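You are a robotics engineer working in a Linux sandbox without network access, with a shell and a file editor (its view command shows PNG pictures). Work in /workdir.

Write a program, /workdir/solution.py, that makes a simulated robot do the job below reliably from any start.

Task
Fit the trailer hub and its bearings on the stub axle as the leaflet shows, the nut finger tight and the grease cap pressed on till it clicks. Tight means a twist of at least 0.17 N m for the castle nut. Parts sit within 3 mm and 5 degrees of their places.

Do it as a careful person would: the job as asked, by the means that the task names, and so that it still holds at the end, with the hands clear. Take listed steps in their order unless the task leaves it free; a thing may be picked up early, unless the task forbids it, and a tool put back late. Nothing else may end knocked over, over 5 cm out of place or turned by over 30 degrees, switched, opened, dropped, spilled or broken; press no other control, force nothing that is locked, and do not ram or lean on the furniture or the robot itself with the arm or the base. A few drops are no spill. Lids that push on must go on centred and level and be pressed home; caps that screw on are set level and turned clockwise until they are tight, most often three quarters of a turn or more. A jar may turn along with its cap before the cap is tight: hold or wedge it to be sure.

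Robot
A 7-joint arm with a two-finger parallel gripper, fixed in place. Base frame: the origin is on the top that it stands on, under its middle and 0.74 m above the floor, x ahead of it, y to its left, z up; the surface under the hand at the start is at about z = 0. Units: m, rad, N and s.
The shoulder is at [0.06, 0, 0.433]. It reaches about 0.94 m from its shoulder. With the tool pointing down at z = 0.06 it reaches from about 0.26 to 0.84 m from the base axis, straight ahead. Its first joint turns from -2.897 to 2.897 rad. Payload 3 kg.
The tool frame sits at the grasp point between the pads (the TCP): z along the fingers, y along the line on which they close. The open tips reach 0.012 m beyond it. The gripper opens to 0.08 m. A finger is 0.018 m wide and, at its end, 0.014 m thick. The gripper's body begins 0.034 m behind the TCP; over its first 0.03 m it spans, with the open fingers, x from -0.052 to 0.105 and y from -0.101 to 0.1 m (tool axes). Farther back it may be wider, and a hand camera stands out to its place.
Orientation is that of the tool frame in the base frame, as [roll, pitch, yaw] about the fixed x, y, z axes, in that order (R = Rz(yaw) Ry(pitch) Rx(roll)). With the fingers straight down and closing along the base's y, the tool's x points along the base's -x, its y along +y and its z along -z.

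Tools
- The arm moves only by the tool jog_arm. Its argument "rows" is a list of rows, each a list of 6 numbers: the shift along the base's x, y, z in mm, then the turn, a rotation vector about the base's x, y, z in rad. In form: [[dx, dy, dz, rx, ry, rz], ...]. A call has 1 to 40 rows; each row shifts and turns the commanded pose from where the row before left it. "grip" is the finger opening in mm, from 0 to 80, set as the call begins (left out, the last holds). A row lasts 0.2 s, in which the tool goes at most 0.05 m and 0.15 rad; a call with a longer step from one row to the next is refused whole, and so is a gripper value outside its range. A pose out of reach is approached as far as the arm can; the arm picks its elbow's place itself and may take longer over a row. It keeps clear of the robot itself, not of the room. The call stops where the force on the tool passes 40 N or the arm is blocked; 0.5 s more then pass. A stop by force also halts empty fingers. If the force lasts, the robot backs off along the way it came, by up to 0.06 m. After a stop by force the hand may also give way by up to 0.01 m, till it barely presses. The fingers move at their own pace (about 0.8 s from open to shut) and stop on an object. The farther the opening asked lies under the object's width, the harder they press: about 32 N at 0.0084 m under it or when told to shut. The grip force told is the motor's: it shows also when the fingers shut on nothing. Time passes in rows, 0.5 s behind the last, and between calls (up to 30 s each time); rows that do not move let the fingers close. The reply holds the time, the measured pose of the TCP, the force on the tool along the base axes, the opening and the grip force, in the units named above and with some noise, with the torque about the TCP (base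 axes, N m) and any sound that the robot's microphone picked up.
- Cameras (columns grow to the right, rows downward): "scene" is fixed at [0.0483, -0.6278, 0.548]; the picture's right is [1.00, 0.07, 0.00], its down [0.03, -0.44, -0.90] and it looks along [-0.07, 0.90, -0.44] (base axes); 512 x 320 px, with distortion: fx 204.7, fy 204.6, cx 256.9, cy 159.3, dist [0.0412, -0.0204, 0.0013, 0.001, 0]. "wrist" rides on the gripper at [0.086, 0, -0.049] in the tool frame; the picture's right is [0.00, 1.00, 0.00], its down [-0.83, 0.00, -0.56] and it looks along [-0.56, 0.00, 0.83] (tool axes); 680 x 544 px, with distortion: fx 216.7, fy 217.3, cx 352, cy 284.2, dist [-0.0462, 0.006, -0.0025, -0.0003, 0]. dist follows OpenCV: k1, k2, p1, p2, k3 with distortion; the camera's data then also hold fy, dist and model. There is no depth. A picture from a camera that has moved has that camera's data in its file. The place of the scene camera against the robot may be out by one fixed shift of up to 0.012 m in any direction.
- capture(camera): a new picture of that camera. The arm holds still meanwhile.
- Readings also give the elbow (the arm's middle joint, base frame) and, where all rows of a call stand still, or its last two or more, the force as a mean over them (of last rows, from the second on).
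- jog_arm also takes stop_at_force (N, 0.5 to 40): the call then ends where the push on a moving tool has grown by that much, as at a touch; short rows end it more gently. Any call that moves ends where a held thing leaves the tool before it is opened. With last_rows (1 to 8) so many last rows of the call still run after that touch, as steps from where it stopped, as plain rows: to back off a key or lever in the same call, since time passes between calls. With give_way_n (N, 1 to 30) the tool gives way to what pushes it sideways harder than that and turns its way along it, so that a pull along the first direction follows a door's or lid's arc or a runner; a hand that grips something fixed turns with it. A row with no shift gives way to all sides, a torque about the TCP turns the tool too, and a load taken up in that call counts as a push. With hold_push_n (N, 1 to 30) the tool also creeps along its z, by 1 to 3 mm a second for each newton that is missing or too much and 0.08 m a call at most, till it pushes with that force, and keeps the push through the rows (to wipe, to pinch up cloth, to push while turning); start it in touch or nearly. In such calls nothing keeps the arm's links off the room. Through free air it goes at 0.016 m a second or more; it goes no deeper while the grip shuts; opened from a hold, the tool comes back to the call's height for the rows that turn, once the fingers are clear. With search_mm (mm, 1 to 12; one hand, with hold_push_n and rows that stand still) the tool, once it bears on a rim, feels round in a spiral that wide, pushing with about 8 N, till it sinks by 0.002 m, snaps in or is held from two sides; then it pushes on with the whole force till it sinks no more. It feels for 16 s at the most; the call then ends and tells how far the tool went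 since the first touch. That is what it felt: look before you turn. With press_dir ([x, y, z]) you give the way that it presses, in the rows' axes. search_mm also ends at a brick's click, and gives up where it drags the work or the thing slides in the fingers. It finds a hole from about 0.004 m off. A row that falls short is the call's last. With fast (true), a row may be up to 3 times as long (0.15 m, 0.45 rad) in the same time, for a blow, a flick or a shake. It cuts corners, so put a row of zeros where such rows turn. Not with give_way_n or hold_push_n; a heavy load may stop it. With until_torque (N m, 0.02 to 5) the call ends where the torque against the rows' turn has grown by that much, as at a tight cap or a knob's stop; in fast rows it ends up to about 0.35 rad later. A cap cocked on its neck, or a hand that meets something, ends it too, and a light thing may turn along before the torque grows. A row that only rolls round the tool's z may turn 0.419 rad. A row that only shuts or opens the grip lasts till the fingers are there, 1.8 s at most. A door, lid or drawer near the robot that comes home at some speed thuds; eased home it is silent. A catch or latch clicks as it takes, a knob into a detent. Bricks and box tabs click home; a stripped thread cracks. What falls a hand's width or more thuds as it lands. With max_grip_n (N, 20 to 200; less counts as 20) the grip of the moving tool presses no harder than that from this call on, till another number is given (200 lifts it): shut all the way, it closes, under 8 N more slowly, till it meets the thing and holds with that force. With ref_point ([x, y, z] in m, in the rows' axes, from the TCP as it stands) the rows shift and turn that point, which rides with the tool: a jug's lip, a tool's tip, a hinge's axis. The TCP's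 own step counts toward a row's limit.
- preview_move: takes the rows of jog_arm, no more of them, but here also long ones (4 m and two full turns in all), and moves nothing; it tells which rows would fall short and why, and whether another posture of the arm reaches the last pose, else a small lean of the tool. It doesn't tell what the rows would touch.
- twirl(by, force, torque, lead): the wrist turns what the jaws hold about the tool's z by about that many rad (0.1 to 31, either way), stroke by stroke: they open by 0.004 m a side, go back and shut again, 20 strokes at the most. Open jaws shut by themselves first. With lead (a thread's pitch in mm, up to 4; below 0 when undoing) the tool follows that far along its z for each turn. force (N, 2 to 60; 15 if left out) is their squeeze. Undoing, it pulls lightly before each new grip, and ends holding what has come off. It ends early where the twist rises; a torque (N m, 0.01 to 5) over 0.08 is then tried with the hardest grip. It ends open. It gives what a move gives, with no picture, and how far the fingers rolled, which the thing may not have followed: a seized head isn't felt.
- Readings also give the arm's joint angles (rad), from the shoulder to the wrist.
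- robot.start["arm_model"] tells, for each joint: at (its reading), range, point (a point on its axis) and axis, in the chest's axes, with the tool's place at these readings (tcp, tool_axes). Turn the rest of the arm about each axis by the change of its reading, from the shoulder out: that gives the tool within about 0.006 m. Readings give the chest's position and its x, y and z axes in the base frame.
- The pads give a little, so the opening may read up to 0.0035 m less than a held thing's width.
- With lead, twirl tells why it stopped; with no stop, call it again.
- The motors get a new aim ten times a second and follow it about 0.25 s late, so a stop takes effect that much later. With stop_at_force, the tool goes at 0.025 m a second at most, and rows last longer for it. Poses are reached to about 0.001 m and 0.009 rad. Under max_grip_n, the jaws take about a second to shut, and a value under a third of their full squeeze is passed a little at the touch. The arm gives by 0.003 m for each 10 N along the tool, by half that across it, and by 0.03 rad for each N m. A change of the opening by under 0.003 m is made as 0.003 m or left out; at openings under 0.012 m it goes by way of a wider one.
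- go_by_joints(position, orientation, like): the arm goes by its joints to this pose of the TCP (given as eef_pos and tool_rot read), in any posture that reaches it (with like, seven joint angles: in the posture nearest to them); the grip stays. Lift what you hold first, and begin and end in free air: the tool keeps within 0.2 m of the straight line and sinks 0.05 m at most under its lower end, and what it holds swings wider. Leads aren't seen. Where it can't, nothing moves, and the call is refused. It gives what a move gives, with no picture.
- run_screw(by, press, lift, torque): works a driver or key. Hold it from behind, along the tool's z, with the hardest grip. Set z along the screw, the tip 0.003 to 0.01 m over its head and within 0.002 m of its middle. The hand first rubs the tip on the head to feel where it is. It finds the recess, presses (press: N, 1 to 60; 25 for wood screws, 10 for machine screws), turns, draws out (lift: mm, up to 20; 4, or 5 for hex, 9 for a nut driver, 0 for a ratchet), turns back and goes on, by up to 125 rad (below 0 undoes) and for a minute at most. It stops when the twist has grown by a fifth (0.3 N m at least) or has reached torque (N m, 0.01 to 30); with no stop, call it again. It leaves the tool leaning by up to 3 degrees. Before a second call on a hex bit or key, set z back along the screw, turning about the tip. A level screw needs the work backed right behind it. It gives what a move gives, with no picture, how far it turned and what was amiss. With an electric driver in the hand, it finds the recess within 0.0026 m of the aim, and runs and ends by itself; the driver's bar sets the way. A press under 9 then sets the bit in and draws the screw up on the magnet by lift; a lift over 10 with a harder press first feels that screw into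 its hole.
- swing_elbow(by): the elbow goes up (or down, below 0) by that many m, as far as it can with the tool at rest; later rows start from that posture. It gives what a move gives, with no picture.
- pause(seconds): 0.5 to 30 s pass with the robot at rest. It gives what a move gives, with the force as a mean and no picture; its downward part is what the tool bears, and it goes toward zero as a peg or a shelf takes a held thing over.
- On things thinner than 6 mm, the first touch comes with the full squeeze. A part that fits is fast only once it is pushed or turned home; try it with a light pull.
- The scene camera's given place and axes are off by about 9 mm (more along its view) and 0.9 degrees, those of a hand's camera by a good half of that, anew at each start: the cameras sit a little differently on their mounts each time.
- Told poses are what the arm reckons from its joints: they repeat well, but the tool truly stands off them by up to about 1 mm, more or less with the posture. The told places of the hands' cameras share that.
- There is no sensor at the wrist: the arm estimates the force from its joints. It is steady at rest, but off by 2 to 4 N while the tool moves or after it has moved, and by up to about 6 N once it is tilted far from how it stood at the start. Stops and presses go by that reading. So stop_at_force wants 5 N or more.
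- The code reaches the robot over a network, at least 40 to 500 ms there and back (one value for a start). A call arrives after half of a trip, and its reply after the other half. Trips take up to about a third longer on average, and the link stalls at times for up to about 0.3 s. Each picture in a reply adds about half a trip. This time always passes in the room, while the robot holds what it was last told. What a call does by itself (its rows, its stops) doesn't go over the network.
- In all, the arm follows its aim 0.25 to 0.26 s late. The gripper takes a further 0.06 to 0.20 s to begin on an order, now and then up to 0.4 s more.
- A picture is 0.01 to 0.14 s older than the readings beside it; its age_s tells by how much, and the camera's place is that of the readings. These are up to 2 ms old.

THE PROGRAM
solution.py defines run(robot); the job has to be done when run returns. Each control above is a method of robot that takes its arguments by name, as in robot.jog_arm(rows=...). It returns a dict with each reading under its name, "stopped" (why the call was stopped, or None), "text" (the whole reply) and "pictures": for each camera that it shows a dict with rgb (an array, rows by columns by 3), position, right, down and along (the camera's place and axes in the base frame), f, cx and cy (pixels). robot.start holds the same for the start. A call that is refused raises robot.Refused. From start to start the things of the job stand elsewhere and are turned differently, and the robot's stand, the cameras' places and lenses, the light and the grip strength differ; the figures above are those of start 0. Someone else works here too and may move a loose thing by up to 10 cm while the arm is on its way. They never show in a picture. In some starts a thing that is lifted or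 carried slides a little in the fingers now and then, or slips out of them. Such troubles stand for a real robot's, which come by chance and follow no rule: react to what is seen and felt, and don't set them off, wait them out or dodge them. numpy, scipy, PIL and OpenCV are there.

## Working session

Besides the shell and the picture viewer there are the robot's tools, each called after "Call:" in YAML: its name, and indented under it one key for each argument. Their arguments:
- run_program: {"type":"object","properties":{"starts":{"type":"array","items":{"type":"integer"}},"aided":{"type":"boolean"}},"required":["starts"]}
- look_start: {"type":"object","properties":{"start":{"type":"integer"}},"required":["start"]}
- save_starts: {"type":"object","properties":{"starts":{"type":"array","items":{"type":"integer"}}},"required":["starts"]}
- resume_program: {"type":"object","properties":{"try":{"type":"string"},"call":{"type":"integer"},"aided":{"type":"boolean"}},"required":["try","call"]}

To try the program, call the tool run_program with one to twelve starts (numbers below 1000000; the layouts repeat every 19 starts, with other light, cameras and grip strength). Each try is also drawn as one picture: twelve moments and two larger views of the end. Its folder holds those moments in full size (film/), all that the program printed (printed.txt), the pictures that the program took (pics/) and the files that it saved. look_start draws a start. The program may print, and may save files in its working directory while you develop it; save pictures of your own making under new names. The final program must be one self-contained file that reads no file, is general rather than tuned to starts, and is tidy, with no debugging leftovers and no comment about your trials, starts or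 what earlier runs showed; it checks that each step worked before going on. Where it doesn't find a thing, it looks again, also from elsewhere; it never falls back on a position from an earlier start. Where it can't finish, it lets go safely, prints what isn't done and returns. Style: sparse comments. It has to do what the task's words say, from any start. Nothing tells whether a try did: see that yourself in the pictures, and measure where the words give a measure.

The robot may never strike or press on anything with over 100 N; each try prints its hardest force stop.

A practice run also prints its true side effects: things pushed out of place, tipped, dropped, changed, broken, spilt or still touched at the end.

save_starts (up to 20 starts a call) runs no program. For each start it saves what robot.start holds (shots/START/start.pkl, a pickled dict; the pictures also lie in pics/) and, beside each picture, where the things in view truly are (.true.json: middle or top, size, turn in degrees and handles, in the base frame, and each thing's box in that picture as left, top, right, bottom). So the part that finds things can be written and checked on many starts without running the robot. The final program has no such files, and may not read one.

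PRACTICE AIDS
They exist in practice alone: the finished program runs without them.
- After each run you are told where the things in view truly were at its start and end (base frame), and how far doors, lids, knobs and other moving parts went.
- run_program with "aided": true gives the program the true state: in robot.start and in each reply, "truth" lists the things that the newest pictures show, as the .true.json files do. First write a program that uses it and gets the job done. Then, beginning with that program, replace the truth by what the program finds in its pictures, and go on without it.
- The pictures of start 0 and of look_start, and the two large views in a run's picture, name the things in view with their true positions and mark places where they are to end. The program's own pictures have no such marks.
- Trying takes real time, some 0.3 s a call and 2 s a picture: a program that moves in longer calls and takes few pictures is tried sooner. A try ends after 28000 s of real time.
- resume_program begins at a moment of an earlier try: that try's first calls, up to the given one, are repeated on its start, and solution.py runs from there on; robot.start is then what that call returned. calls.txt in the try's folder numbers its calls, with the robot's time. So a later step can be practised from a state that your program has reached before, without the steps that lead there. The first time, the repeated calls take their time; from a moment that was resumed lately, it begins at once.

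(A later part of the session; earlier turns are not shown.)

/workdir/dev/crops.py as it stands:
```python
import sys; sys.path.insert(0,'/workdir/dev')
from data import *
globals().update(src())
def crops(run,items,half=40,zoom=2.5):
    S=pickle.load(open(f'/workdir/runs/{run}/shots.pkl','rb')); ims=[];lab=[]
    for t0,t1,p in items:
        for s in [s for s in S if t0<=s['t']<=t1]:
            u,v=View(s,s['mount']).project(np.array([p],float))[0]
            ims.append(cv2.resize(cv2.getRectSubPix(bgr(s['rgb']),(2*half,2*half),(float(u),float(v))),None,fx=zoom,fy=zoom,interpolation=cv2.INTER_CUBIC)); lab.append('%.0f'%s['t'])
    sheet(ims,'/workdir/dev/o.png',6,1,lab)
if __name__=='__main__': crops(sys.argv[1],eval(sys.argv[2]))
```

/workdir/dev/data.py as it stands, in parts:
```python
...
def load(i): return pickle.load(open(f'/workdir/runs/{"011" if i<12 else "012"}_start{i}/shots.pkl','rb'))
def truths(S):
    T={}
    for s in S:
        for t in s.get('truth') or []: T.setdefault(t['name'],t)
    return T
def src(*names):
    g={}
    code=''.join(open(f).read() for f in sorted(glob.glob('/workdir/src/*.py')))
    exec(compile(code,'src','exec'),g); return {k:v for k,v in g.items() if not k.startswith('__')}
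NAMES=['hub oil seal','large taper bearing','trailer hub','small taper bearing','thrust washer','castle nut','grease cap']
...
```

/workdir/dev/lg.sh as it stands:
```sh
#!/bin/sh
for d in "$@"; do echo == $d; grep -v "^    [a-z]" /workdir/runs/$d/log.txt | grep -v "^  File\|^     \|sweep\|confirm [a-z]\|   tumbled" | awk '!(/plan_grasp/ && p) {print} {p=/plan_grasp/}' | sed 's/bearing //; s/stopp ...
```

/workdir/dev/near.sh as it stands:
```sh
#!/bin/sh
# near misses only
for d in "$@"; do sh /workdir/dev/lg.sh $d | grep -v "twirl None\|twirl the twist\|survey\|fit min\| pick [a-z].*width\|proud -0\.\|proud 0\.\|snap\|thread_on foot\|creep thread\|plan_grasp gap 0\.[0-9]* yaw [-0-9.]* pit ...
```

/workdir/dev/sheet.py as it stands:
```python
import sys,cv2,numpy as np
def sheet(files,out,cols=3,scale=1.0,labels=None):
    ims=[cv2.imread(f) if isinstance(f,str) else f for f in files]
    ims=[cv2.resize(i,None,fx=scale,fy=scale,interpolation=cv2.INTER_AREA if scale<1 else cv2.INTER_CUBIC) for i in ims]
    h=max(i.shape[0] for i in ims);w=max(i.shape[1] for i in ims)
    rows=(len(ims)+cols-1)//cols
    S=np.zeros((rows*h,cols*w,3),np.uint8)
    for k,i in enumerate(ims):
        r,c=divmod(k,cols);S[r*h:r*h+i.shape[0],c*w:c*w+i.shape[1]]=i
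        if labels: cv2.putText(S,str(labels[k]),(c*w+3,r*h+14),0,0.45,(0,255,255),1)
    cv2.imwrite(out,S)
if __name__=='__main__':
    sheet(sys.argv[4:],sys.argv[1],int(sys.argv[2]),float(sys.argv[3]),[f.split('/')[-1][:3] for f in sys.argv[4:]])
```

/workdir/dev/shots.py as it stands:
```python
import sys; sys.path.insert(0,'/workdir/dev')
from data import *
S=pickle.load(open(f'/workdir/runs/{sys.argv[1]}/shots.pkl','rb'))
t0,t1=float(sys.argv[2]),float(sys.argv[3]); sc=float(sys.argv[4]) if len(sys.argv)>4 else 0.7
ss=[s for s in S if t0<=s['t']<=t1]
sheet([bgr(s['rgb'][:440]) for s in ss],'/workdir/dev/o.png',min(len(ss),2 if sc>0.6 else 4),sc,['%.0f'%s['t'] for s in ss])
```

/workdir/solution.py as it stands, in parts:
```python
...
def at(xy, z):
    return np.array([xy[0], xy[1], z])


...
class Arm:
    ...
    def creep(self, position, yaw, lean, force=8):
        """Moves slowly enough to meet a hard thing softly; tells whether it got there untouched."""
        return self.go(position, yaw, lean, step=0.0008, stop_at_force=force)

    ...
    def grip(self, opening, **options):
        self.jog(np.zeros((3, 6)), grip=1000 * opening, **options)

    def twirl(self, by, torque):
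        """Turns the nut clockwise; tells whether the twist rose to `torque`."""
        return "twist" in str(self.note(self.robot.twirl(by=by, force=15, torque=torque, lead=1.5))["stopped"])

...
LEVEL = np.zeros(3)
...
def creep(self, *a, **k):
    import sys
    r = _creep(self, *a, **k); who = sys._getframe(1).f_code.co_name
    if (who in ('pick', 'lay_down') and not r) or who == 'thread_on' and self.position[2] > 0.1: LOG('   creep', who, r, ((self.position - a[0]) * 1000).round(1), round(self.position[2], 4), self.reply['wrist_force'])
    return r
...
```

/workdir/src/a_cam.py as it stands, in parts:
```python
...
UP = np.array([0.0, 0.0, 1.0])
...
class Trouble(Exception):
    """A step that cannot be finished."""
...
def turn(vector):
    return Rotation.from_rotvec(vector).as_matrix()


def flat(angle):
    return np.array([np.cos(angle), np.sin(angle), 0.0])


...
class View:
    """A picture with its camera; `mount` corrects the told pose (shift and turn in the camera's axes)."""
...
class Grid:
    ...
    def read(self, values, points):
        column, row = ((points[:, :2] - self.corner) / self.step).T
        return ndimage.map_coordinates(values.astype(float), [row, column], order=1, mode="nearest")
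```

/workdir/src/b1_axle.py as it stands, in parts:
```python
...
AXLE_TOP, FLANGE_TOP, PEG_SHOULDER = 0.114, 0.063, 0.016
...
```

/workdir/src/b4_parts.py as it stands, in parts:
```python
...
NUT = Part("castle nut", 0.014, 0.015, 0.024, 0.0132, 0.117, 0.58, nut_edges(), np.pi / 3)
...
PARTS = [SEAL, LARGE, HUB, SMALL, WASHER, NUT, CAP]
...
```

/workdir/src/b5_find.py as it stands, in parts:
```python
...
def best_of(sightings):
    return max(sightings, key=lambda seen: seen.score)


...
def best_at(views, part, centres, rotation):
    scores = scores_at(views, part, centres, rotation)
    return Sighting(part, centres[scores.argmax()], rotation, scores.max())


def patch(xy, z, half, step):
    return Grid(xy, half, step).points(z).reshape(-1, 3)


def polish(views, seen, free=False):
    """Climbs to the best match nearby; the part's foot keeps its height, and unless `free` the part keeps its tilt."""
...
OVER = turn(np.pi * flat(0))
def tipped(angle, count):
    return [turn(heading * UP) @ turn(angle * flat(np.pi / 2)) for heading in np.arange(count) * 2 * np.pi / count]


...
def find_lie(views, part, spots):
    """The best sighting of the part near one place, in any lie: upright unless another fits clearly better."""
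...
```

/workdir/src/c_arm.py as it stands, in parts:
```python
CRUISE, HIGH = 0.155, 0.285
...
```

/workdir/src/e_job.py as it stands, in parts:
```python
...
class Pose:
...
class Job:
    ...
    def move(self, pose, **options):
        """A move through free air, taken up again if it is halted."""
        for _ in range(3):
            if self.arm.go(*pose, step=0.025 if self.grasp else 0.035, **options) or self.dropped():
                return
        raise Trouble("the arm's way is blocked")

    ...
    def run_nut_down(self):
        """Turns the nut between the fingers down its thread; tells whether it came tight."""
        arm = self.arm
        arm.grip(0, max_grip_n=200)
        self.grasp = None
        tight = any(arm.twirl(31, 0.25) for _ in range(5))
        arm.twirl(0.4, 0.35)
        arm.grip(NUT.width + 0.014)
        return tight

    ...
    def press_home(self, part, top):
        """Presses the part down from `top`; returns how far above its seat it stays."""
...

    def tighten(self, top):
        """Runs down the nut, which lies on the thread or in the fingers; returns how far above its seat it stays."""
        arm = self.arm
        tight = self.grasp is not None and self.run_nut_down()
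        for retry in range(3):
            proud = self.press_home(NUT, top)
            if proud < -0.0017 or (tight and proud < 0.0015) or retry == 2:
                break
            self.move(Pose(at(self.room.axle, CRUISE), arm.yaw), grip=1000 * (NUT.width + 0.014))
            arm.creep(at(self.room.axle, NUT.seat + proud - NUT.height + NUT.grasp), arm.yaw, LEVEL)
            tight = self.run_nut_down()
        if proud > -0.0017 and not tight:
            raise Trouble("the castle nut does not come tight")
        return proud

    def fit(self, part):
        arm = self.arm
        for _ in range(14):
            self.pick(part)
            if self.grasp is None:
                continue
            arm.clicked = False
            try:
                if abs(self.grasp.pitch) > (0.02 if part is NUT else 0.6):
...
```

Call:
run_program:
  starts: [72,73,74,75,76,77,78,79,80,81,83,84]
  aided: true

```text
start 72: the program ran to its end; ended at 1253 s after 510 calls; force stops 0; side effects: none; picture: runs/032_start72/film.png
truly, at the start (base frame, m): hub oil seal middle [0.437, -0.207, 0.005], turned 104.0 degrees; large taper bearing middle [0.524, -0.199, 0.008], turned -119.0 degrees; trailer hub middle [0.058, -0.304, 0.03], turned -165.0 degrees; small taper bearing middle [0.617, -0.276, 0.007], turned 176.0 degrees; thrust washer middle [0.498, -0.3, 0.018], turned 180.0 degrees; castle nut middle [0.452, -0.339, 0.008], turned 105.0 degrees; grease cap middle [0.36, -0.379, 0.018], turned -103.0 degrees; hub leaflet middle [0.319, -0.577, 0.133], turned 179.0 degrees
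truly, at the end (base frame, m): trailer hub middle [0.301, -0.235, 0.065], turned -164.0 degrees; grease cap middle [0.301, -0.235, 0.105], turned -76.0 degrees; hub leaflet middle [0.319, -0.577, 0.133], turned 179.0 degrees
Done: the hub is fitted, the nut is tight and the cap is on.

start 73: the program ran to its end; ended at 772 s after 276 calls; force stops 0; side effects: none; picture: runs/032_start73/film.png
truly, at the start (base frame, m): hub oil seal middle [0.687, 0.128, 0.005], turned 117.0 degrees; large taper bearing middle [0.704, 0.33, 0.008], turned -176.0 degrees; trailer hub middle [0.294, -0.007, 0.03], turned -20.0 degrees; small taper bearing middle [0.586, 0.285, 0.007], turned 33.0 degrees; thrust washer middle [0.635, 0.211, 0.018], turned -135.0 degrees; castle nut middle [0.559, 0.207, 0.008], turned -171.0 degrees; grease cap middle [0.488, -0.008, 0.018], turned 84.0 degrees; hub leaflet middle [0.649, -0.144, 0.133], turned -132.0 degrees
truly, at the end (base frame, m): trailer hub middle [0.449, 0.117, 0.065], turned -20.0 degrees; grease cap middle [0.449, 0.117, 0.105], turned 84.0 degrees; hub leaflet middle [0.649, -0.144, 0.133], turned -132.0 degrees
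Done: the hub is fitted, the nut is tight and the cap is on.

start 74: the program ran to its end; ended at 659 s after 250 calls; force stops 0; side effects: none; picture: runs/032_start74/film.png
truly, at the start (base frame, m): hub oil seal middle [0.603, 0.345, 0.005], turned -141.0 degrees; large taper bearing middle [0.448, 0.336, 0.008], turned -10.0 degrees; trailer hub middle [0.335, 0.093, 0.03], turned -121.0 degrees; small taper bearing middle [0.565, 0.037, 0.007], turned -72.0 degrees; thrust washer middle [0.706, 0.281, 0.018], turned -135.0 degrees; castle nut middle [0.442, 0.444, 0.008], turned -113.0 degrees; grease cap middle [0.638, 0.109, 0.018], turned 11.0 degrees; hub leaflet middle [0.78, -0.032, 0.133], turned -135.0 degrees
truly, at the end (base frame, m): trailer hub middle [0.519, 0.187, 0.065], turned -121.0 degrees; grease cap middle [0.519, 0.187, 0.105], turned 12.0 degrees; hub leaflet middle [0.78, -0.032, 0.133], turned -135.0 degrees
Done: the hub is fitted, the nut is tight and the cap is on.

start 75: the program ran to its end; ended at 671 s after 233 calls; force stops 0; side effects: none; picture: runs/032_start75/film.png
truly, at the start (base frame, m): hub oil seal middle [0.478, -0.056, 0.005], turned 128.0 degrees; large taper bearing middle [0.689, -0.376, 0.008], turned -50.0 degrees; trailer hub middle [0.24, -0.14, 0.03], turned 93.0 degrees; small taper bearing middle [0.646, -0.174, 0.007], turned -128.0 degrees; thrust washer middle [0.648, -0.3, 0.018], turned 180.0 degrees; castle nut middle [0.355, -0.116, 0.008], turned 148.0 degrees; grease cap middle [0.241, -0.276, 0.018], turned 1.0 degrees; hub leaflet middle [0.442, -0.549, 0.133], turned -179.0 degrees
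truly, at the end (base frame, m): trailer hub middle [0.45, -0.235, 0.065], turned 93.0 degrees; grease cap middle [0.45, -0.235, 0.105], turned 1.0 degrees; hub leaflet middle [0.442, -0.549, 0.133], turned -179.0 degrees
Done: the hub is fitted, the nut is tight and the cap is on.

start 76: the program ran to its end; ended at 736 s after 288 calls; force stops 0; side effects: none; picture: runs/032_start76/film.png
truly, at the start (base frame, m): hub oil seal middle [0.353, 0.057, 0.005], turned 88.0 degrees; large taper bearing middle [0.541, 0.377, 0.008], turned -127.0 degrees; trailer hub middle [0.313, -0.081, 0.03], turned 121.0 degrees; small taper bearing middle [0.585, 0.269, 0.007], turned -119.0 degrees; thrust washer middle [0.635, 0.211, 0.018], turned -135.0 degrees; castle nut middle [0.442, 0.253, 0.008], turned 60.0 degrees; grease cap middle [0.705, 0.323, 0.018], turned -92.0 degrees; hub leaflet middle [0.693, -0.012, 0.133], turned -131.0 degrees
truly, at the end (base frame, m): trailer hub middle [0.449, 0.117, 0.065], turned 121.0 degrees; grease cap middle [0.449, 0.117, 0.105], turned -93.0 degrees; hub leaflet middle [0.693, -0.012, 0.133], turned -131.0 degrees
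Done: the hub is fitted, the nut is tight and the cap is on.

start 77: the program ran to its end; ended at 1308 s after 529 calls; force stops 0; side effects: none; picture: runs/032_start77/film.png
truly, at the start (base frame, m): hub oil seal middle [0.585, 0.483, 0.005], turned -87.0 degrees; large taper bearing middle [0.566, 0.326, 0.008], turned 165.0 degrees; trailer hub middle [0.439, 0.038, 0.03], turned -153.0 degrees; small taper bearing middle [0.616, 0.265, 0.007], turned -81.0 degrees; thrust washer middle [0.706, 0.281, 0.018], turned -135.0 degrees; castle nut middle [0.813, 0.266, 0.008], turned -23.0 degrees; grease cap middle [0.639, 0.076, 0.018], turned -5.0 degrees; hub leaflet middle [0.793, -0.009, 0.133], turned -138.0 degrees
truly, at the end (base frame, m): trailer hub middle [0.52, 0.187, 0.065], turned -153.0 degrees; small taper bearing middle [0.52, 0.187, 0.091], turned -98.0 degrees; thrust washer middle [0.52, 0.188, 0.1], turned -143.0 degrees; castle nut middle [0.478, 0.544, 0.012], turned 139.0 degrees; grease cap middle [0.639, 0.076, 0.018], turned -5.0 degrees; hub leaflet middle [0.793, -0.009, 0.133], turned -138.0 degrees
Stopped: the castle nut was not found. Not fitted: castle nut, grease cap.

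start 78: the program ran to its end; ended at 1507 s after 248 calls; force stops 1, the hardest at 40 N; side effects: none; picture: runs/032_start78/film.png
truly, at the start (base frame, m): hub oil seal middle [0.773, 0.267, 0.005], turned -64.0 degrees; large taper bearing middle [0.464, 0.41, 0.008], turned -132.0 degrees; trailer hub middle [0.375, 0.122, 0.03], turned -67.0 degrees; small taper bearing middle [0.69, 0.223, 0.007], turned 137.0 degrees; thrust washer middle [0.706, 0.352, 0.018], turned -135.0 degrees; castle nut middle [0.553, 0.095, 0.008], turned -63.0 degrees; grease cap middle [0.605, 0.427, 0.018], turned 80.0 degrees; hub leaflet middle [0.675, -0.015, 0.133], turned -135.0 degrees
truly, at the end (base frame, m): trailer hub middle [0.52, 0.259, 0.065], turned -67.0 degrees; small taper bearing middle [0.52, 0.258, 0.091], turned 137.0 degrees; thrust washer middle [0.519, 0.258, 0.1], turned -147.0 degrees; castle nut middle [0.52, 0.258, 0.109], turned -108.0 degrees; grease cap middle [0.605, 0.427, 0.018], turned 80.0 degrees; hub leaflet middle [0.675, -0.015, 0.133], turned -135.0 degrees
Stopped: the castle nut does not come tight. Not fitted: castle nut, grease cap.

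start 79: the program ran to its end; ended at 783 s after 299 calls; force stops 1, the hardest at 46 N; side effects: none; picture: runs/032_start79/film.png
truly, at the start (base frame, m): hub oil seal middle [0.527, -0.042, 0.005], turned 29.0 degrees; large taper bearing middle [0.596, -0.175, 0.008], turned -54.0 degrees; trailer hub middle [0.176, -0.186, 0.03], turned 116.0 degrees; small taper bearing middle [0.459, -0.324, 0.007], turned 56.0 degrees; thrust washer middle [0.548, -0.25, 0.018], turned 180.0 degrees; castle nut middle [0.454, -0.216, 0.008], turned -142.0 degrees; grease cap middle [0.469, -0.135, 0.018], turned 132.0 degrees
truly, at the end (base frame, m): trailer hub middle [0.35, -0.185, 0.065], turned 116.0 degrees; grease cap middle [0.35, -0.185, 0.105], turned 132.0 degrees; hub leaflet middle [0.309, -0.478, 0.133], turned 176.0 degrees
Done: the hub is fitted, the nut is tight and the cap is on.

start 80: the program ran to its end; ended at 753 s after 265 calls; force stops 1, the hardest at 40 N; side effects: none; picture: runs/032_start80/film.png
truly, at the start (base frame, m): hub oil seal middle [0.386, -0.047, 0.005], turned -132.0 degrees; large taper bearing middle [0.546, 0.001, 0.008], turned -116.0 degrees; trailer hub middle [0.231, -0.213, 0.03], turned -130.0 degrees; small taper bearing middle [0.381, -0.309, 0.007], turned 23.0 degrees; thrust washer middle [0.548, -0.25, 0.018], turned 180.0 degrees; castle nut middle [0.508, -0.201, 0.008], turned 67.0 degrees; grease cap middle [0.489, -0.321, 0.018], turned 0.0 degrees; hub leaflet middle [0.258, -0.514, 0.133], turned -178.0 degrees
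truly, at the end (base frame, m): trailer hub middle [0.35, -0.185, 0.065], turned -131.0 degrees; grease cap middle [0.35, -0.185, 0.105], turned 0.0 degrees; hub leaflet middle [0.258, -0.514, 0.133], turned -178.0 degrees
Done: the hub is fitted, the nut is tight and the cap is on.

start 81: the program ran to its end; ended at 766 s after 269 calls; force stops 0; side effects: none; picture: runs/032_start81/film.png
truly, at the start (base frame, m): hub oil seal middle [0.415, 0.355, 0.005], turned 108.0 degrees; large taper bearing middle [0.634, 0.252, 0.008], turned 124.0 degrees; trailer hub middle [0.254, -0.073, 0.03], turned -108.0 degrees; small taper bearing middle [0.384, 0.238, 0.007], turned -163.0 degrees; thrust washer middle [0.6, 0.175, 0.018], turned -135.0 degrees; castle nut middle [0.443, -0.03, 0.008], turned -67.0 degrees; grease cap middle [0.52, 0.126, 0.018], turned 150.0 degrees; hub leaflet middle [0.598, -0.133, 0.133], turned -149.0 degrees
truly, at the end (base frame, m): trailer hub middle [0.413, 0.081, 0.065], turned -108.0 degrees; grease cap middle [0.413, 0.081, 0.105], turned 146.0 degrees; hub leaflet middle [0.598, -0.133, 0.133], turned -149.0 degrees
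Done: the hub is fitted, the nut is tight and the cap is on.

start 83: the program ran to its end; ended at 675 s after 233 calls; force stops 0; side effects: none; picture: runs/032_start83/film.png
truly, at the start (base frame, m): hub oil seal middle [0.329, 0.14, 0.005], turned 109.0 degrees; large taper bearing middle [0.305, 0.331, 0.008], turned -121.0 degrees; trailer hub middle [0.349, 0.68, 0.03], turned -98.0 degrees; small taper bearing middle [0.189, 0.299, 0.007], turned 50.0 degrees; thrust washer middle [0.25, 0.252, 0.018], turned 90.0 degrees; castle nut middle [0.351, 0.205, 0.008], turned 58.0 degrees; grease cap middle [0.399, 0.32, 0.018], turned 121.0 degrees; hub leaflet middle [-0.004, 0.485, 0.133], turned 90.0 degrees
truly, at the end (base frame, m): trailer hub middle [0.315, 0.45, 0.065], turned -98.0 degrees; grease cap middle [0.315, 0.45, 0.105], turned 121.0 degrees; hub leaflet middle [-0.004, 0.485, 0.133], turned 90.0 degrees
Done: the hub is fitted, the nut is tight and the cap is on.

start 84: the program ran to its end; ended at 719 s after 288 calls; force stops 1, the hardest at 40 N; side effects: none; picture: runs/032_start84/film.png
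truly, at the start (base frame, m): hub oil seal middle [0.685, 0.333, 0.005], turned -144.0 degrees; large taper bearing middle [0.461, 0.283, 0.008], turned 19.0 degrees; trailer hub middle [0.311, -0.015, 0.03], turned -153.0 degrees; small taper bearing middle [0.655, 0.128, 0.007], turned 73.0 degrees; thrust washer middle [0.67, 0.246, 0.018], turned -135.0 degrees; castle nut middle [0.431, 0.055, 0.008], turned -34.0 degrees; grease cap middle [0.36, 0.237, 0.018], turned -171.0 degrees
truly, at the end (base frame, m): trailer hub middle [0.484, 0.152, 0.065], turned -153.0 degrees; grease cap middle [0.484, 0.152, 0.105], turned -171.0 degrees; hub leaflet middle [0.742, -0.039, 0.133], turned -135.0 degrees
Done: the hub is fitted, the nut is tight and the cap is on.
```

```bash
cd /workdir; sh dev/near.sh 032_start72 032_start77; sed -n '/pick castle/,$p' runs/032_start78/log.txt | cut -c1-120
```

```text
== 032_start72
145 confirm None
145 pick FAILED large bearing
166 L 1.34 large sc 1.10 tilt 0 at [0.502, -0.244, 0.008] err [0.3, 0.6, 0.0] tt 0
  ! 274.8 slip [ 0.058 -0.308  0.153] 0.0
298 L 1.50 hub sc 1.15 tilt 0 at [0.054, -0.304, 0.03] err [-0.3, -0.8, 0.0] tt 0
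  ! 734.2 slip [ 0.361 -0.378  0.161] 0.0176
755 L 1.22 grease cap sc 0.91 tilt 180 at [0.257, -0.326, 0.018] err [0.8, 0.5, 0.0] tt 180
755 plan_grasp gap 0.007 yaw 2.42 pitch -2.71 lean 0.44
810 lay_down [ 0.06  -0.315] lean 1.13
831 L 1.21 grease cap sc 0.89 tilt 180 at [0.006, -0.288, 0.018] err [-0.2, -0.1, 0.0] tt 180
831 plan_grasp gap 0.095 yaw -1.38 pitch -2.71 lean 0.44
875 lay_down [ 0.02  -0.315] lean 1.13
893 L 1.24 grease cap sc 0.91 tilt 180 at [0.065, -0.303, 0.018]
893 plan_grasp gap 0.071 yaw 2.78 pitch -2.71 lean 0.44
945 lay_down [ 0.06  -0.315] lean 1.14
966 L 1.21 grease cap sc 0.88 tilt 180 at [0.017, -0.302, 0.018]
966 plan_grasp gap 0.084 yaw -1.43 pitch -2.71 lean 0.44
1012 lay_down [ 0.02  -0.315] lean 1.14
1027 L 1.25 grease cap sc 0.92 tilt 180 at [0.074, -0.29, 0.018] err [1.1, -0.1, 0.0] tt 180
1027 plan_grasp gap 0.062 yaw 2.74 pitch -2.71 lean 0.44
1077 lay_down [ 0.06  -0.315] lean 1.13
1099 L 1.26 grease cap sc 0.91 tilt 92 at [0.067, -0.315, 0.026] err [0.8, -0.4, 0.3] tt 91
1099 plan_grasp gap 0.107 yaw 1.19 pitch -1.57 lean 0.04
1146 lay_down [ 0.06  -0.315] lean 1.02
1168 L 1.31 grease cap sc 0.97 tilt 180 at [0.079, -0.325, 0.018] err [0.3, 0.1, 0.0] tt 0
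1168 plan_grasp gap 0.029 yaw -1.63 pitch -2.71 lean 0.44
1176 pick FAILED grease cap
== 032_start77
433 lay_down [0.64  0.427] lean 0.35
448 L 1.42 castle nut sc 1.07 tilt 0 at [0.641, 0.426, 0.008] err [0.8, 0.1, -0.5] tt 0
  ! 468.8 slip [0.64  0.426 0.143] 0.0148
  ~ 468.8 thud
487 L 0.70 castle nut sc 0.76 tilt 88 at [0.71, 0.3, 0.013] err [232.4, -244.2, 0.6] tt 90
513 L 0.95 castle nut sc 0.68 tilt 170 at [0.475, 0.551, 0.009] err [-3.2, 6.8, -2.6] tt 90
550 L 1.10 castle nut sc 0.83 tilt 91 at [0.478, 0.543, 0.012] err [0.3, -0.7, 0.4] tt 90
550 plan_grasp gap -0.043 yaw 3.09 pitch -1.57 lean 0.05
563 confirm None
563 pick FAILED castle nut
582 L 1.07 castle nut sc 0.87 tilt 92 at [0.479, 0.543, 0.012] err [0.5, -0.7, 0.4] tt 90
582 plan_grasp gap -0.043 yaw 3.07 pitch -1.57 lean 0.06
602 confirm None
602 pick FAILED castle nut
621 L 0.90 castle nut sc 0.85 tilt 96 at [0.478, 0.543, 0.013] err [-0.2, -0.9, 0.7] tt 90
621 plan_grasp gap -0.040 yaw 3.09 pitch -1.66 lean 0.01
640 confirm None
640 pick FAILED castle nut
659 L 0.75 castle nut sc 0.85 tilt 93 at [0.478, 0.543, 0.012] err [-0.2, -0.7, 0.4] tt 90
685 L 0.68 castle nut sc 0.82 tilt 83 at [0.698, 0.263, 0.013] err [219.8, -280.9, 1.4] tt 90
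718 L 0.63 castle nut sc 0.76 tilt 170 at [0.705, 0.282, 0.01] err [227.3, -261.7, -2.4] tt 90
749 L 0.84 castle nut sc 0.93 tilt 33 at [0.668, 0.04, 0.013] err [189.8, -504.2, 1.0] tt 90
784 L 0.51 castle nut sc 0.93 tilt 80 at [0.653, -0.014, 0.014] err [174.5, -557.9, 1.8] tt 90
811 L 0.91 castle nut sc 1.08 tilt 150 at [0.494, 0.571, 0.013] err [15.8, 27.3, 0.5] tt 90
848 L 0.81 castle nut sc 0.91 tilt 90 at [0.478, 0.544, 0.012] err [0.3, -0.4, 0.1] tt 90
848 plan_grasp gap -0.040 yaw 3.07 pitch -1.57 lean 0.00
868 confirm None
868 pick FAILED castle nut
887 L 0.63 castle nut sc 0.88 tilt 92 at [0.478, 0.543, 0.012] err [0.0, -0.9, 0.4] tt 90
913 L 0.45 castle nut sc 0.59 tilt 92 at [0.583, 0.208, 0.021] err [104.8, -335.7, 9.4] tt 90
944 L 0.43 castle nut sc 0.56 tilt 90 at [0.535, 0.23, 0.075] err [57.3, -314.4, 63.3] tt 90
974 L 0.80 castle nut sc 0.86 tilt 77 at [0.604, -0.156, 0.014] err [126.3, -699.9, 2.2] tt 90
1010 L 0.37 castle nut sc 0.64 tilt 81 at [0.59, -0.144, 0.015] err [111.8, -687.9, 2.6] tt 90
1040 L 0.87 castle nut sc 1.03 tilt 150 at [0.493, 0.571, 0.013] err [15.3, 26.8, 0.5] tt 90
1077 L 0.62 castle nut sc 0.87 tilt 90 at [0.479, 0.543, 0.012] err [0.8, -0.7, 0.2] tt 90
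1104 L 0.47 castle nut sc 0.60 tilt 83 at [0.451, 0.205, 0.022] err [-27.5, -338.9, 10.2] tt 90
1136 L 0.39 castle nut sc 0.54 tilt 90 at [0.461, 0.164, 0.021] err [-17.5, -379.9, 9.2] tt 90
1165 L 0.73 castle nut sc 0.83 tilt 134 at [0.57, 0.107, 0.014] err [91.8, -437.4, 2.0] tt 90
1200 L 0.37 castle nut sc 0.53 tilt 79 at [0.519, 0.131, 0.077] err [41.0, -413.4, 65.3] tt 90
1228 L 0.83 castle nut sc 0.72 tilt 90 at [0.458, 0.254, 0.012] err [-20.2, -290.2, 0.1] tt 90
1264 L 0.40 castle nut sc 0.52 tilt 81 at [0.485, 0.237, 0.022] err [6.8, -306.7, 10.3] tt 90
1291 L 0.48 castle nut sc 0.77 tilt 83 at [0.689, 0.276, 0.014] err [210.5, -268.4, 2.2] tt 90
433 pick castle nut width 0.0237 force 19.5 offset [-0.1 -0.5  5.4]
   creep thread_on False [-0.4  0.5 22. ] 0.1249 [-0.5, -1.7, -1.4]
447 thread_on foot 0.1120 force [-0.5, -1.7, -1.4]
  twirl None 17.104 0.1256
  twirl None 18.85 0.1257
  twirl None 15.708 0.1261
  twirl None 15.708 0.126
  twirl None 18.85 0.1265
  twirl None 0.401 0.1265
800 press_home castle nut proud 0.7
  twirl None 16.581 0.1148
  twirl None 15.708 0.1146
  twirl None 15.708 0.1154
  twirl None 15.708 0.1163
  twirl None 15.708 0.1163
  twirl None 0.401 0.1161
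1150 press_home castle nut proud 0.4
  twirl None 16.581 0.1146
  twirl None 15.708 0.1148
  twirl None 15.708 0.1149
  twirl None 15.708 0.1167
  twirl None 15.708 0.1182
  twirl None 0.401 0.118
1505 press_home castle nut proud 0.7
```

```bash
cd /workdir && grep -n "twirl" runs/032_start78/calls.txt | head -8; sed -n '190,200p' runs/032_start78/calls.txt; grep "pick" runs/032_start78/log.txt | cut -c1-100; python3 dev/crops.py 032_start77 "[(535,603,(.478,.544,.012))]"; cp dev/o.png dev/o1.png; python3 dev/shots.py 032_start77 545 565 0.6
```

```text
194:194 511.0 s twirl
195:195 581.4 s twirl
196:196 641.5 s twirl
197:197 701.1 s twirl
198:198 771.3 s twirl
199:199 784.0 s twirl
212:212 875.5 s twirl
213:213 936.7 s twirl
190 441.8 s jog_arm
191 443.0 s jog_arm
192 447.4 s jog_arm
193 448.8 s jog_arm
194 511.0 s twirl
195 581.4 s twirl
196 641.5 s twirl
197 701.1 s twirl
198 771.3 s twirl
199 784.0 s twirl
200 785.5 s jog_arm
77 pick oil seal width 0.0397 force 4.1 offset [0.3 0.2 9.2]
159 pick large bearing width 0.0433 force 18.1 offset [ 0.8 -0.5  5.2]
239 pick hub width 0.0521 force 19.9 offset [ 0.  -0.1 21.6]
315 pick small bearing width 0.037 force 18.4 offset [0.2 0.  7.1]
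375 pick washer width 0.0325 force 18.1 offset [0.8 0.1 6.6]
433 pick castle nut width 0.0237 force 19.5 offset [-0.1 -0.5  5.4]
```

View /workdir/dev/o.png

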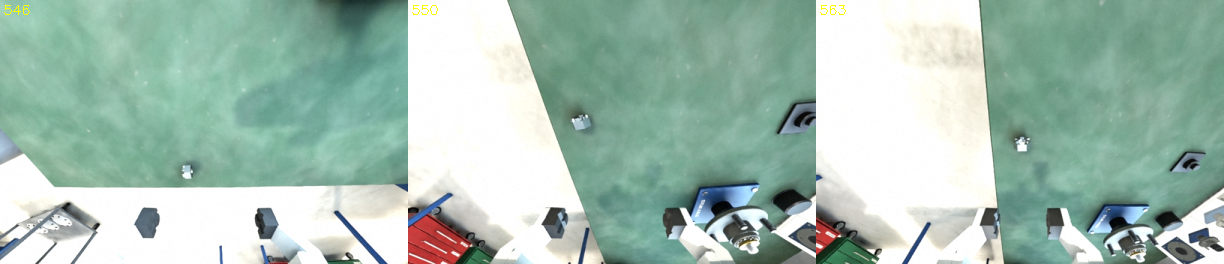

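```bash
cd /workdir && cat > dev/e15.py <<'EOF'
import numpy as np, pickle
def T(robot):
    r = robot.capture(camera='wrist')
    return [(t['name'][:6], t['centre'], t.get('turn'), t['tilt']) for t in r['truth'] if 'nut' in t['name']]
def run(robot):
    s = robot.start; print(s['eef_pos'], s['grip_width'], s['gripper_force'], T(robot))
    for by in (3, 6, 10, 10, 10, 10):
        r = robot.twirl(by=by, force=15, torque=0.25, lead=1.5)
        print(by, r['t'], r['stopped'], r['eef_pos'], r['wrist_force'], r['torque'], r['grip_width'], r['fingers rolled'], T(robot))
    print(r['text'])
EOF
cp dev/e15.py solution.py; python3 - <<'EOF'
import pickle
S=pickle.load(open('/workdir/runs/032_start78/shots.pkl','rb')); print(S[-1]['truth'][0])
EOF
```

```text
{'name': 'hub oil seal', 'centre': [0.519, 0.258, 0.039], 'size': [0.048, 0.048, 0.009], 'yaw': -65.0, 'tilt': 0, 'foot_top_z': [0.034, 0.043]}
```

Call:
resume_program:
  try: "032_start78"
  call: 193
  aided: true

```text
start 78: the program ran to its end; ended at 661 s after 13 calls; force stops 1, the hardest at 40 N; side effects: none; picture: runs/033_start78/film.png
truly, at the start (base frame, m): hub oil seal middle [0.773, 0.267, 0.005], turned -64.0 degrees; large taper bearing middle [0.464, 0.41, 0.008], turned -132.0 degrees; trailer hub middle [0.375, 0.122, 0.03], turned -67.0 degrees; small taper bearing middle [0.69, 0.223, 0.007], turned 137.0 degrees; thrust washer middle [0.706, 0.352, 0.018], turned -135.0 degrees; castle nut middle [0.553, 0.095, 0.008], turned -63.0 degrees; grease cap middle [0.605, 0.427, 0.018], turned 80.0 degrees; hub leaflet middle [0.675, -0.015, 0.133], turned -135.0 degrees
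truly, at the end (base frame, m): trailer hub middle [0.52, 0.259, 0.065], turned -67.0 degrees; small taper bearing middle [0.52, 0.258, 0.091], turned 137.0 degrees; thrust washer middle [0.52, 0.258, 0.1], turned -136.0 degrees; castle nut middle [0.52, 0.258, 0.109], turned 8.0 degrees; grease cap middle [0.605, 0.427, 0.018], turned 80.0 degrees; hub leaflet middle [0.675, -0.015, 0.133], turned -135.0 degrees
[0.5193, 0.2593, 0.1247] 0.0233 31.3 [('castle', [0.526, 0.255, 0.119], None, 16)]
3 464.9 None [0.518, 0.2597, 0.1246] [-1.7, 0.9, -1.6] [-0.16, -0.24, 0.04] 0.037 3.002 [('castle', [0.519, 0.258, 0.109], None, 0)]
6 494.0 None [0.5196, 0.258, 0.1256] [-0.3, -1.3, 0.2] [0.15, 0.03, -0.05] 0.0363 6.004 [('castle', [0.52, 0.258, 0.109], None, 0)]
10 532.5 None [0.5198, 0.2573, 0.1257] [-0.4, 0.4, -1.9] [-0.02, -0.07, -0.02] 0.0353 10.001 [('castle', [0.52, 0.258, 0.109], None, 0)]
10 580.5 None [0.52, 0.2575, 0.1257] [-1.6, -1.3, -0.3] [0.11, -0.3, -0.02] 0.0353 10.001 [('castle', [0.52, 0.258, 0.109], None, 0)]
10 620.5 None [0.5197, 0.2574, 0.1262] [0.1, 0.0, -0.2] [-0.02, 0.04, 0.01] 0.0353 10.001 [('castle', [0.52, 0.257, 0.109], None, 0)]
10 660.7 None [0.5198, 0.2573, 0.1258] [-1.7, -0.5, -2.7] [0.06, -0.27, 0.04] 0.0353 10.001 [('castle', [0.52, 0.258, 0.109], None, 0)]
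t: 660.7
eef_pos: [0.5198, 0.2573, 0.1258]
tool_rot: [3.124, 0.002, 2.75]
wrist_force: [-1.7, -0.5, -2.7]
mean force: [-1.65, -0.52, -2.67]
torque: [0.06, -0.27, 0.04]
grip_width: 0.0353
gripper_force: 0.1
joint angles: [0.604, 0.525, -0.077, 2.274, 0.148, 0.332, 0.787]
elbow: [0.253, 0.1248, 0.6649]
chest position: [-0.0, 0.0, 0.433]
chest axes: [[1.0, 0.0, 0.0], [0.0, 1.0, 0.0], [0.0, 0.0, 1.0]]
stops so far: 1, the hardest at 40 N
fingers rolled: 10.001
strokes: 5
```

```bash
cd /workdir; cat > dev/e16.py <<'EOF'

def T(robot):
    r = robot.capture(camera='wrist')
    return [(t['centre'], t['yaw'], t['tilt']) for t in r['truth'] if 'nut' in t['name']]
def run(robot):
    arm = Arm(robot); xy = np.array([0.5193, 0.2585])
    print(arm.twirl(3, 0.25), T(robot))
    arm.grip(0.038)
    print(arm.creep(at(xy, 0.1152), arm.yaw, LEVEL), arm.position)
    arm.grip(0, max_grip_n=20); print(arm.width, arm.reply['gripper_force'], T(robot))
    for z in (0.12, 0.124, 0.128, 0.136):
        print(z, arm.creep(at(xy, z), arm.yaw, LEVEL), arm.position, arm.reply['wrist_force'], arm.width, T(robot))
    print(arm.creep(at(xy, 0.11), arm.yaw, LEVEL), arm.position, arm.reply['wrist_force'], T(robot))
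    arm.grip(0, max_grip_n=200)
    for k in range(3):
        tight = arm.twirl(31, 0.25); print(tight, arm.position, arm.reply['fingers rolled'], T(robot))
        if tight: break
EOF
cat src/*.py dev/e16.py > solution.py
```

```text
(no output)
```

Call:
resume_program:
  try: "032_start78"
  call: 193
  aided: true

```text
start 78: the program ran to its end; ended at 627 s after 21 calls; force stops 0; side effects: none; picture: runs/034_start78/film.png
truly, at the start (base frame, m): hub oil seal middle [0.773, 0.267, 0.005], turned -64.0 degrees; large taper bearing middle [0.464, 0.41, 0.008], turned -132.0 degrees; trailer hub middle [0.375, 0.122, 0.03], turned -67.0 degrees; small taper bearing middle [0.69, 0.223, 0.007], turned 137.0 degrees; thrust washer middle [0.706, 0.352, 0.018], turned -135.0 degrees; castle nut middle [0.553, 0.095, 0.008], turned -63.0 degrees; grease cap middle [0.605, 0.427, 0.018], turned 80.0 degrees; hub leaflet middle [0.675, -0.015, 0.133], turned -135.0 degrees
truly, at the end (base frame, m): trailer hub middle [0.52, 0.259, 0.065], turned -67.0 degrees; small taper bearing middle [0.52, 0.258, 0.091], turned 137.0 degrees; thrust washer middle [0.52, 0.258, 0.1], turned -166.0 degrees; castle nut middle [0.52, 0.258, 0.109], turned 135.0 degrees; grease cap middle [0.605, 0.427, 0.018], turned 80.0 degrees; hub leaflet middle [0.675, -0.015, 0.133], turned -135.0 degrees
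False [([0.519, 0.258, 0.109], 126.0, 0)]
True [0.5188 0.2596 0.1156]
0.0235 19.1 [([0.519, 0.258, 0.109], 126.0, 0)]
0.12 False [0.5195 0.2591 0.1205] [3.0, 3.9, -3.8] 0.0237 [([0.52, 0.258, 0.117], 126.0, 0)]
0.124 False [0.5195 0.2591 0.1205] [0.4, 1.6, -2.4] 0.0237 [([0.52, 0.258, 0.117], 126.0, 0)]
0.128 False [0.5195 0.2591 0.1205] [0.6, 1.3, -2.2] 0.0237 [([0.52, 0.258, 0.117], 126.0, 0)]
0.136 False [0.5195 0.2591 0.1205] [0.6, 1.2, -2.3] 0.0237 [([0.52, 0.258, 0.117], 126.0, 0)]
False [0.5195 0.2591 0.1205] [0.9, 1.6, -1.8] [([0.52, 0.258, 0.117], 126.0, 0)]
False [0.5195 0.2582 0.1174] 16.232 [([0.52, 0.258, 0.113], -85.0, 0)]
True [0.5194 0.2575 0.1148] 14.486 [([0.52, 0.258, 0.109], 135.0, 0)]
```

```bash
cd /workdir && python3 - <<'EOF'
p='src/e_job.py'; s=open(p).read()
s=s.replace("tight = any(arm.twirl(31, 0.25) for _ in range(5))","tight = any(arm.twirl(31, 0.25) for _ in range(3))")
old=s[s.index("    def tighten"):s.index("    def fit(")]
new='''    def restart_nut(self, proud):
        """A nut that has missed the thread's start lies loose: it is lifted until it catches or comes off, and set down again."""
        arm, axle = self.arm, self.room.axle
        seated = NUT.seat - NUT.height + NUT.grasp
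        self.move(Pose(at(axle, CRUISE), arm.yaw), grip=1000 * (NUT.width + 0.014))
        arm.creep(at(axle, seated + proud), arm.yaw, LEVEL)
        arm.grip(0, max_grip_n=20)
        if arm.creep(at(axle, AXLE_TOP + 0.003 + NUT.grasp), arm.yaw, LEVEL):
            arm.creep(at(axle, seated), arm.yaw, LEVEL)

    def tighten(self, top):
        """Runs down the nut, which lies on the thread or in the fingers; returns how far above its seat it stays."""
        tight = self.grasp is not None and self.run_nut_down()
        proud = self.press_home(NUT, top)
        for _ in range(3):
            if proud < -0.0017 or (tight and proud < 0.0015):
                return proud
            self.restart_nut(proud)
            tight = self.run_nut_down()
            proud = self.press_home(NUT, top)
        if not tight:
            raise Trouble("the castle nut does not come tight")
        return proud

'''
s=s.replace(old,new); open(p,'w').write(s)
EOF
cat > dev/t_conf.py <<'EOF'
import sys,time; sys.path.insert(0,'/workdir/dev')
from data import *
globals().update(src())
P=dict(zip(NAMES,PARTS)); rng=np.random.default_rng(0)
true={}; false={}
for f in sorted(glob.glob('/workdir/runs/03[012]_*/shots.pkl')+glob.glob('/workdir/runs/028_*/shots.pkl')):
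    S=pickle.load(open(f,'rb'))
    for a in S:
        if a['tag']!='pick': continue
        t=truths([a]).get(a['part']); part=P[a['part']]
        if not t or np.linalg.norm(np.array(t['centre'][:2])-a['p'][:2])>0.04: continue
        V=[View(a,a['mount'])]; c=np.array(t['centre']); side=45<t['tilt']<135
        lies=tipped(np.pi/2,72) if side else [OVER if t['tilt']>90 else np.eye(3)]
        if part.period and not side: lies=[lies[0]@turn(k*part.period/12*UP) for k in range(12)]
        s=polish(V,best_of(best_at(V,part,patch(c,c[2],0.002,0.001),l) for l in lies))
        true.setdefault((part.name,side),[]).append(s.score)
        if rng.random()<0.3 or side:
            d=(0.035+part.radius*2)*flat(rng.uniform(0,6.28))
            false.setdefault((part.name,side),[]).append(polish(V,best_at(V,part,patch(c+d,c[2],0.012,0.002),s.rotation)).score)
for k in sorted(true): print(k,len(true[k]),np.sort(true[k])[:5].round(2),'false',np.sort(false.get(k,[0]))[::-1][:5].round(2))
EOF
python3 dev/t_conf.py
```

```text
('castle nut', False) 84 [0.82 0.87 0.91 0.92 0.93] false [0.44 0.43 0.42 0.4  0.3 ]
('castle nut', True) 12 [0.82 0.91 0.92 0.93 0.98] false [0.55 0.49 0.33 0.31 0.23]
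('grease cap', False) 49 [0.76 0.82 0.82 0.82 0.85] false [0.26 0.18 0.18 0.16 0.14]
('grease cap', True) 2 [0.8  0.81] false [0.1  0.09]
('hub', False) 39 [1.04 1.06 1.12 1.14 1.17] false [0.25 0.22 0.16 0.14 0.13]
('large bearing', False) 57 [0.85 0.86 0.87 0.9  0.9 ] false [0.36 0.21 0.2  0.17 0.15]
('oil seal', False) 47 [0.91 0.94 0.94 0.94 0.95] false [0.56 0.25 0.2  0.1  0.08]
('small bearing', False) 46 [0.76 0.78 0.86 0.87 0.88] false [0.3  0.23 0.22 0.22 0.21]
('washer', False) 50 [0.8  0.88 0.91 0.92 0.93] false [0.2  0.14 0.13 0.12 0.09]
```

```bash
cd /workdir && cat > dev/t_77.py <<'EOF'
import sys,time; sys.path.insert(0,'/workdir/dev')
from data import *
globals().update(src())
S=pickle.load(open('/workdir/runs/032_start77/shots.pkl','rb'))
g=lambda a,b:[View(s,s['mount']) for s in S if a<=s['t']<=b]
c=np.array([.478,.544,0])
hd=lambda s:'%.2f tilt %.0f head %.0f spin %.0f %s'%(s.score,np.degrees(s.tilt),np.degrees(np.arctan2(s.rotation[1,2],s.rotation[0,2])),np.degrees(np.arctan2(s.rotation[2,1],-s.rotation[2,0])),s.centre.round(4))
for sw,hv in (((520,551),(555,564)),((565,583),(590,603))):
    A,B=g(*sw),g(*hv); sp=patch(c,0.0,0.01,0.002)
    for V in (A,B,A+B):
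        t0=time.time(); s=find_lie(V,NUT,sp); print(len(V),hd(s),'last view %.2f'%best_at(B,NUT,patch(s.xy,s.centre[2],0.001,0.001),s.rotation).score,'%.2f'%polish(B,best_at(B,NUT,patch(s.xy,s.centre[2],0.003,0.001),s.rotation)).score,'%.1fs'%(time.time()-t0))
print(truths(S[-40:])['castle nut'])
EOF
python3 dev/t_77.py
```

```text
4 0.83 tilt 92 head 50 spin -2 [0.4782 0.5432 0.0124] last view 0.53 0.58 1.0s
1 0.85 tilt 99 head -30 spin -2 [0.4755 0.543  0.0131] last view 0.85 0.85 0.2s
5 0.77 tilt 92 head 50 spin -2 [0.4782 0.5432 0.0124] last view 0.53 0.58 1.2s
4 0.87 tilt 92 head 49 spin -2 [0.4785 0.5435 0.0124] last view 0.53 0.56 1.0s
1 0.75 tilt 91 head 142 spin -1 [0.4747 0.5392 0.0123] last view 0.75 0.75 0.2s
5 0.80 tilt 92 head 49 spin -1 [0.4785 0.5435 0.0123] last view 0.54 0.56 1.2s
{'name': 'castle nut', 'centre': [0.478, 0.544, 0.012], 'size': [0.024, 0.028, 0.015], 'yaw': 139.0, 'tilt': 90, 'foot_top_z': [-0.006, 0.03]}
```

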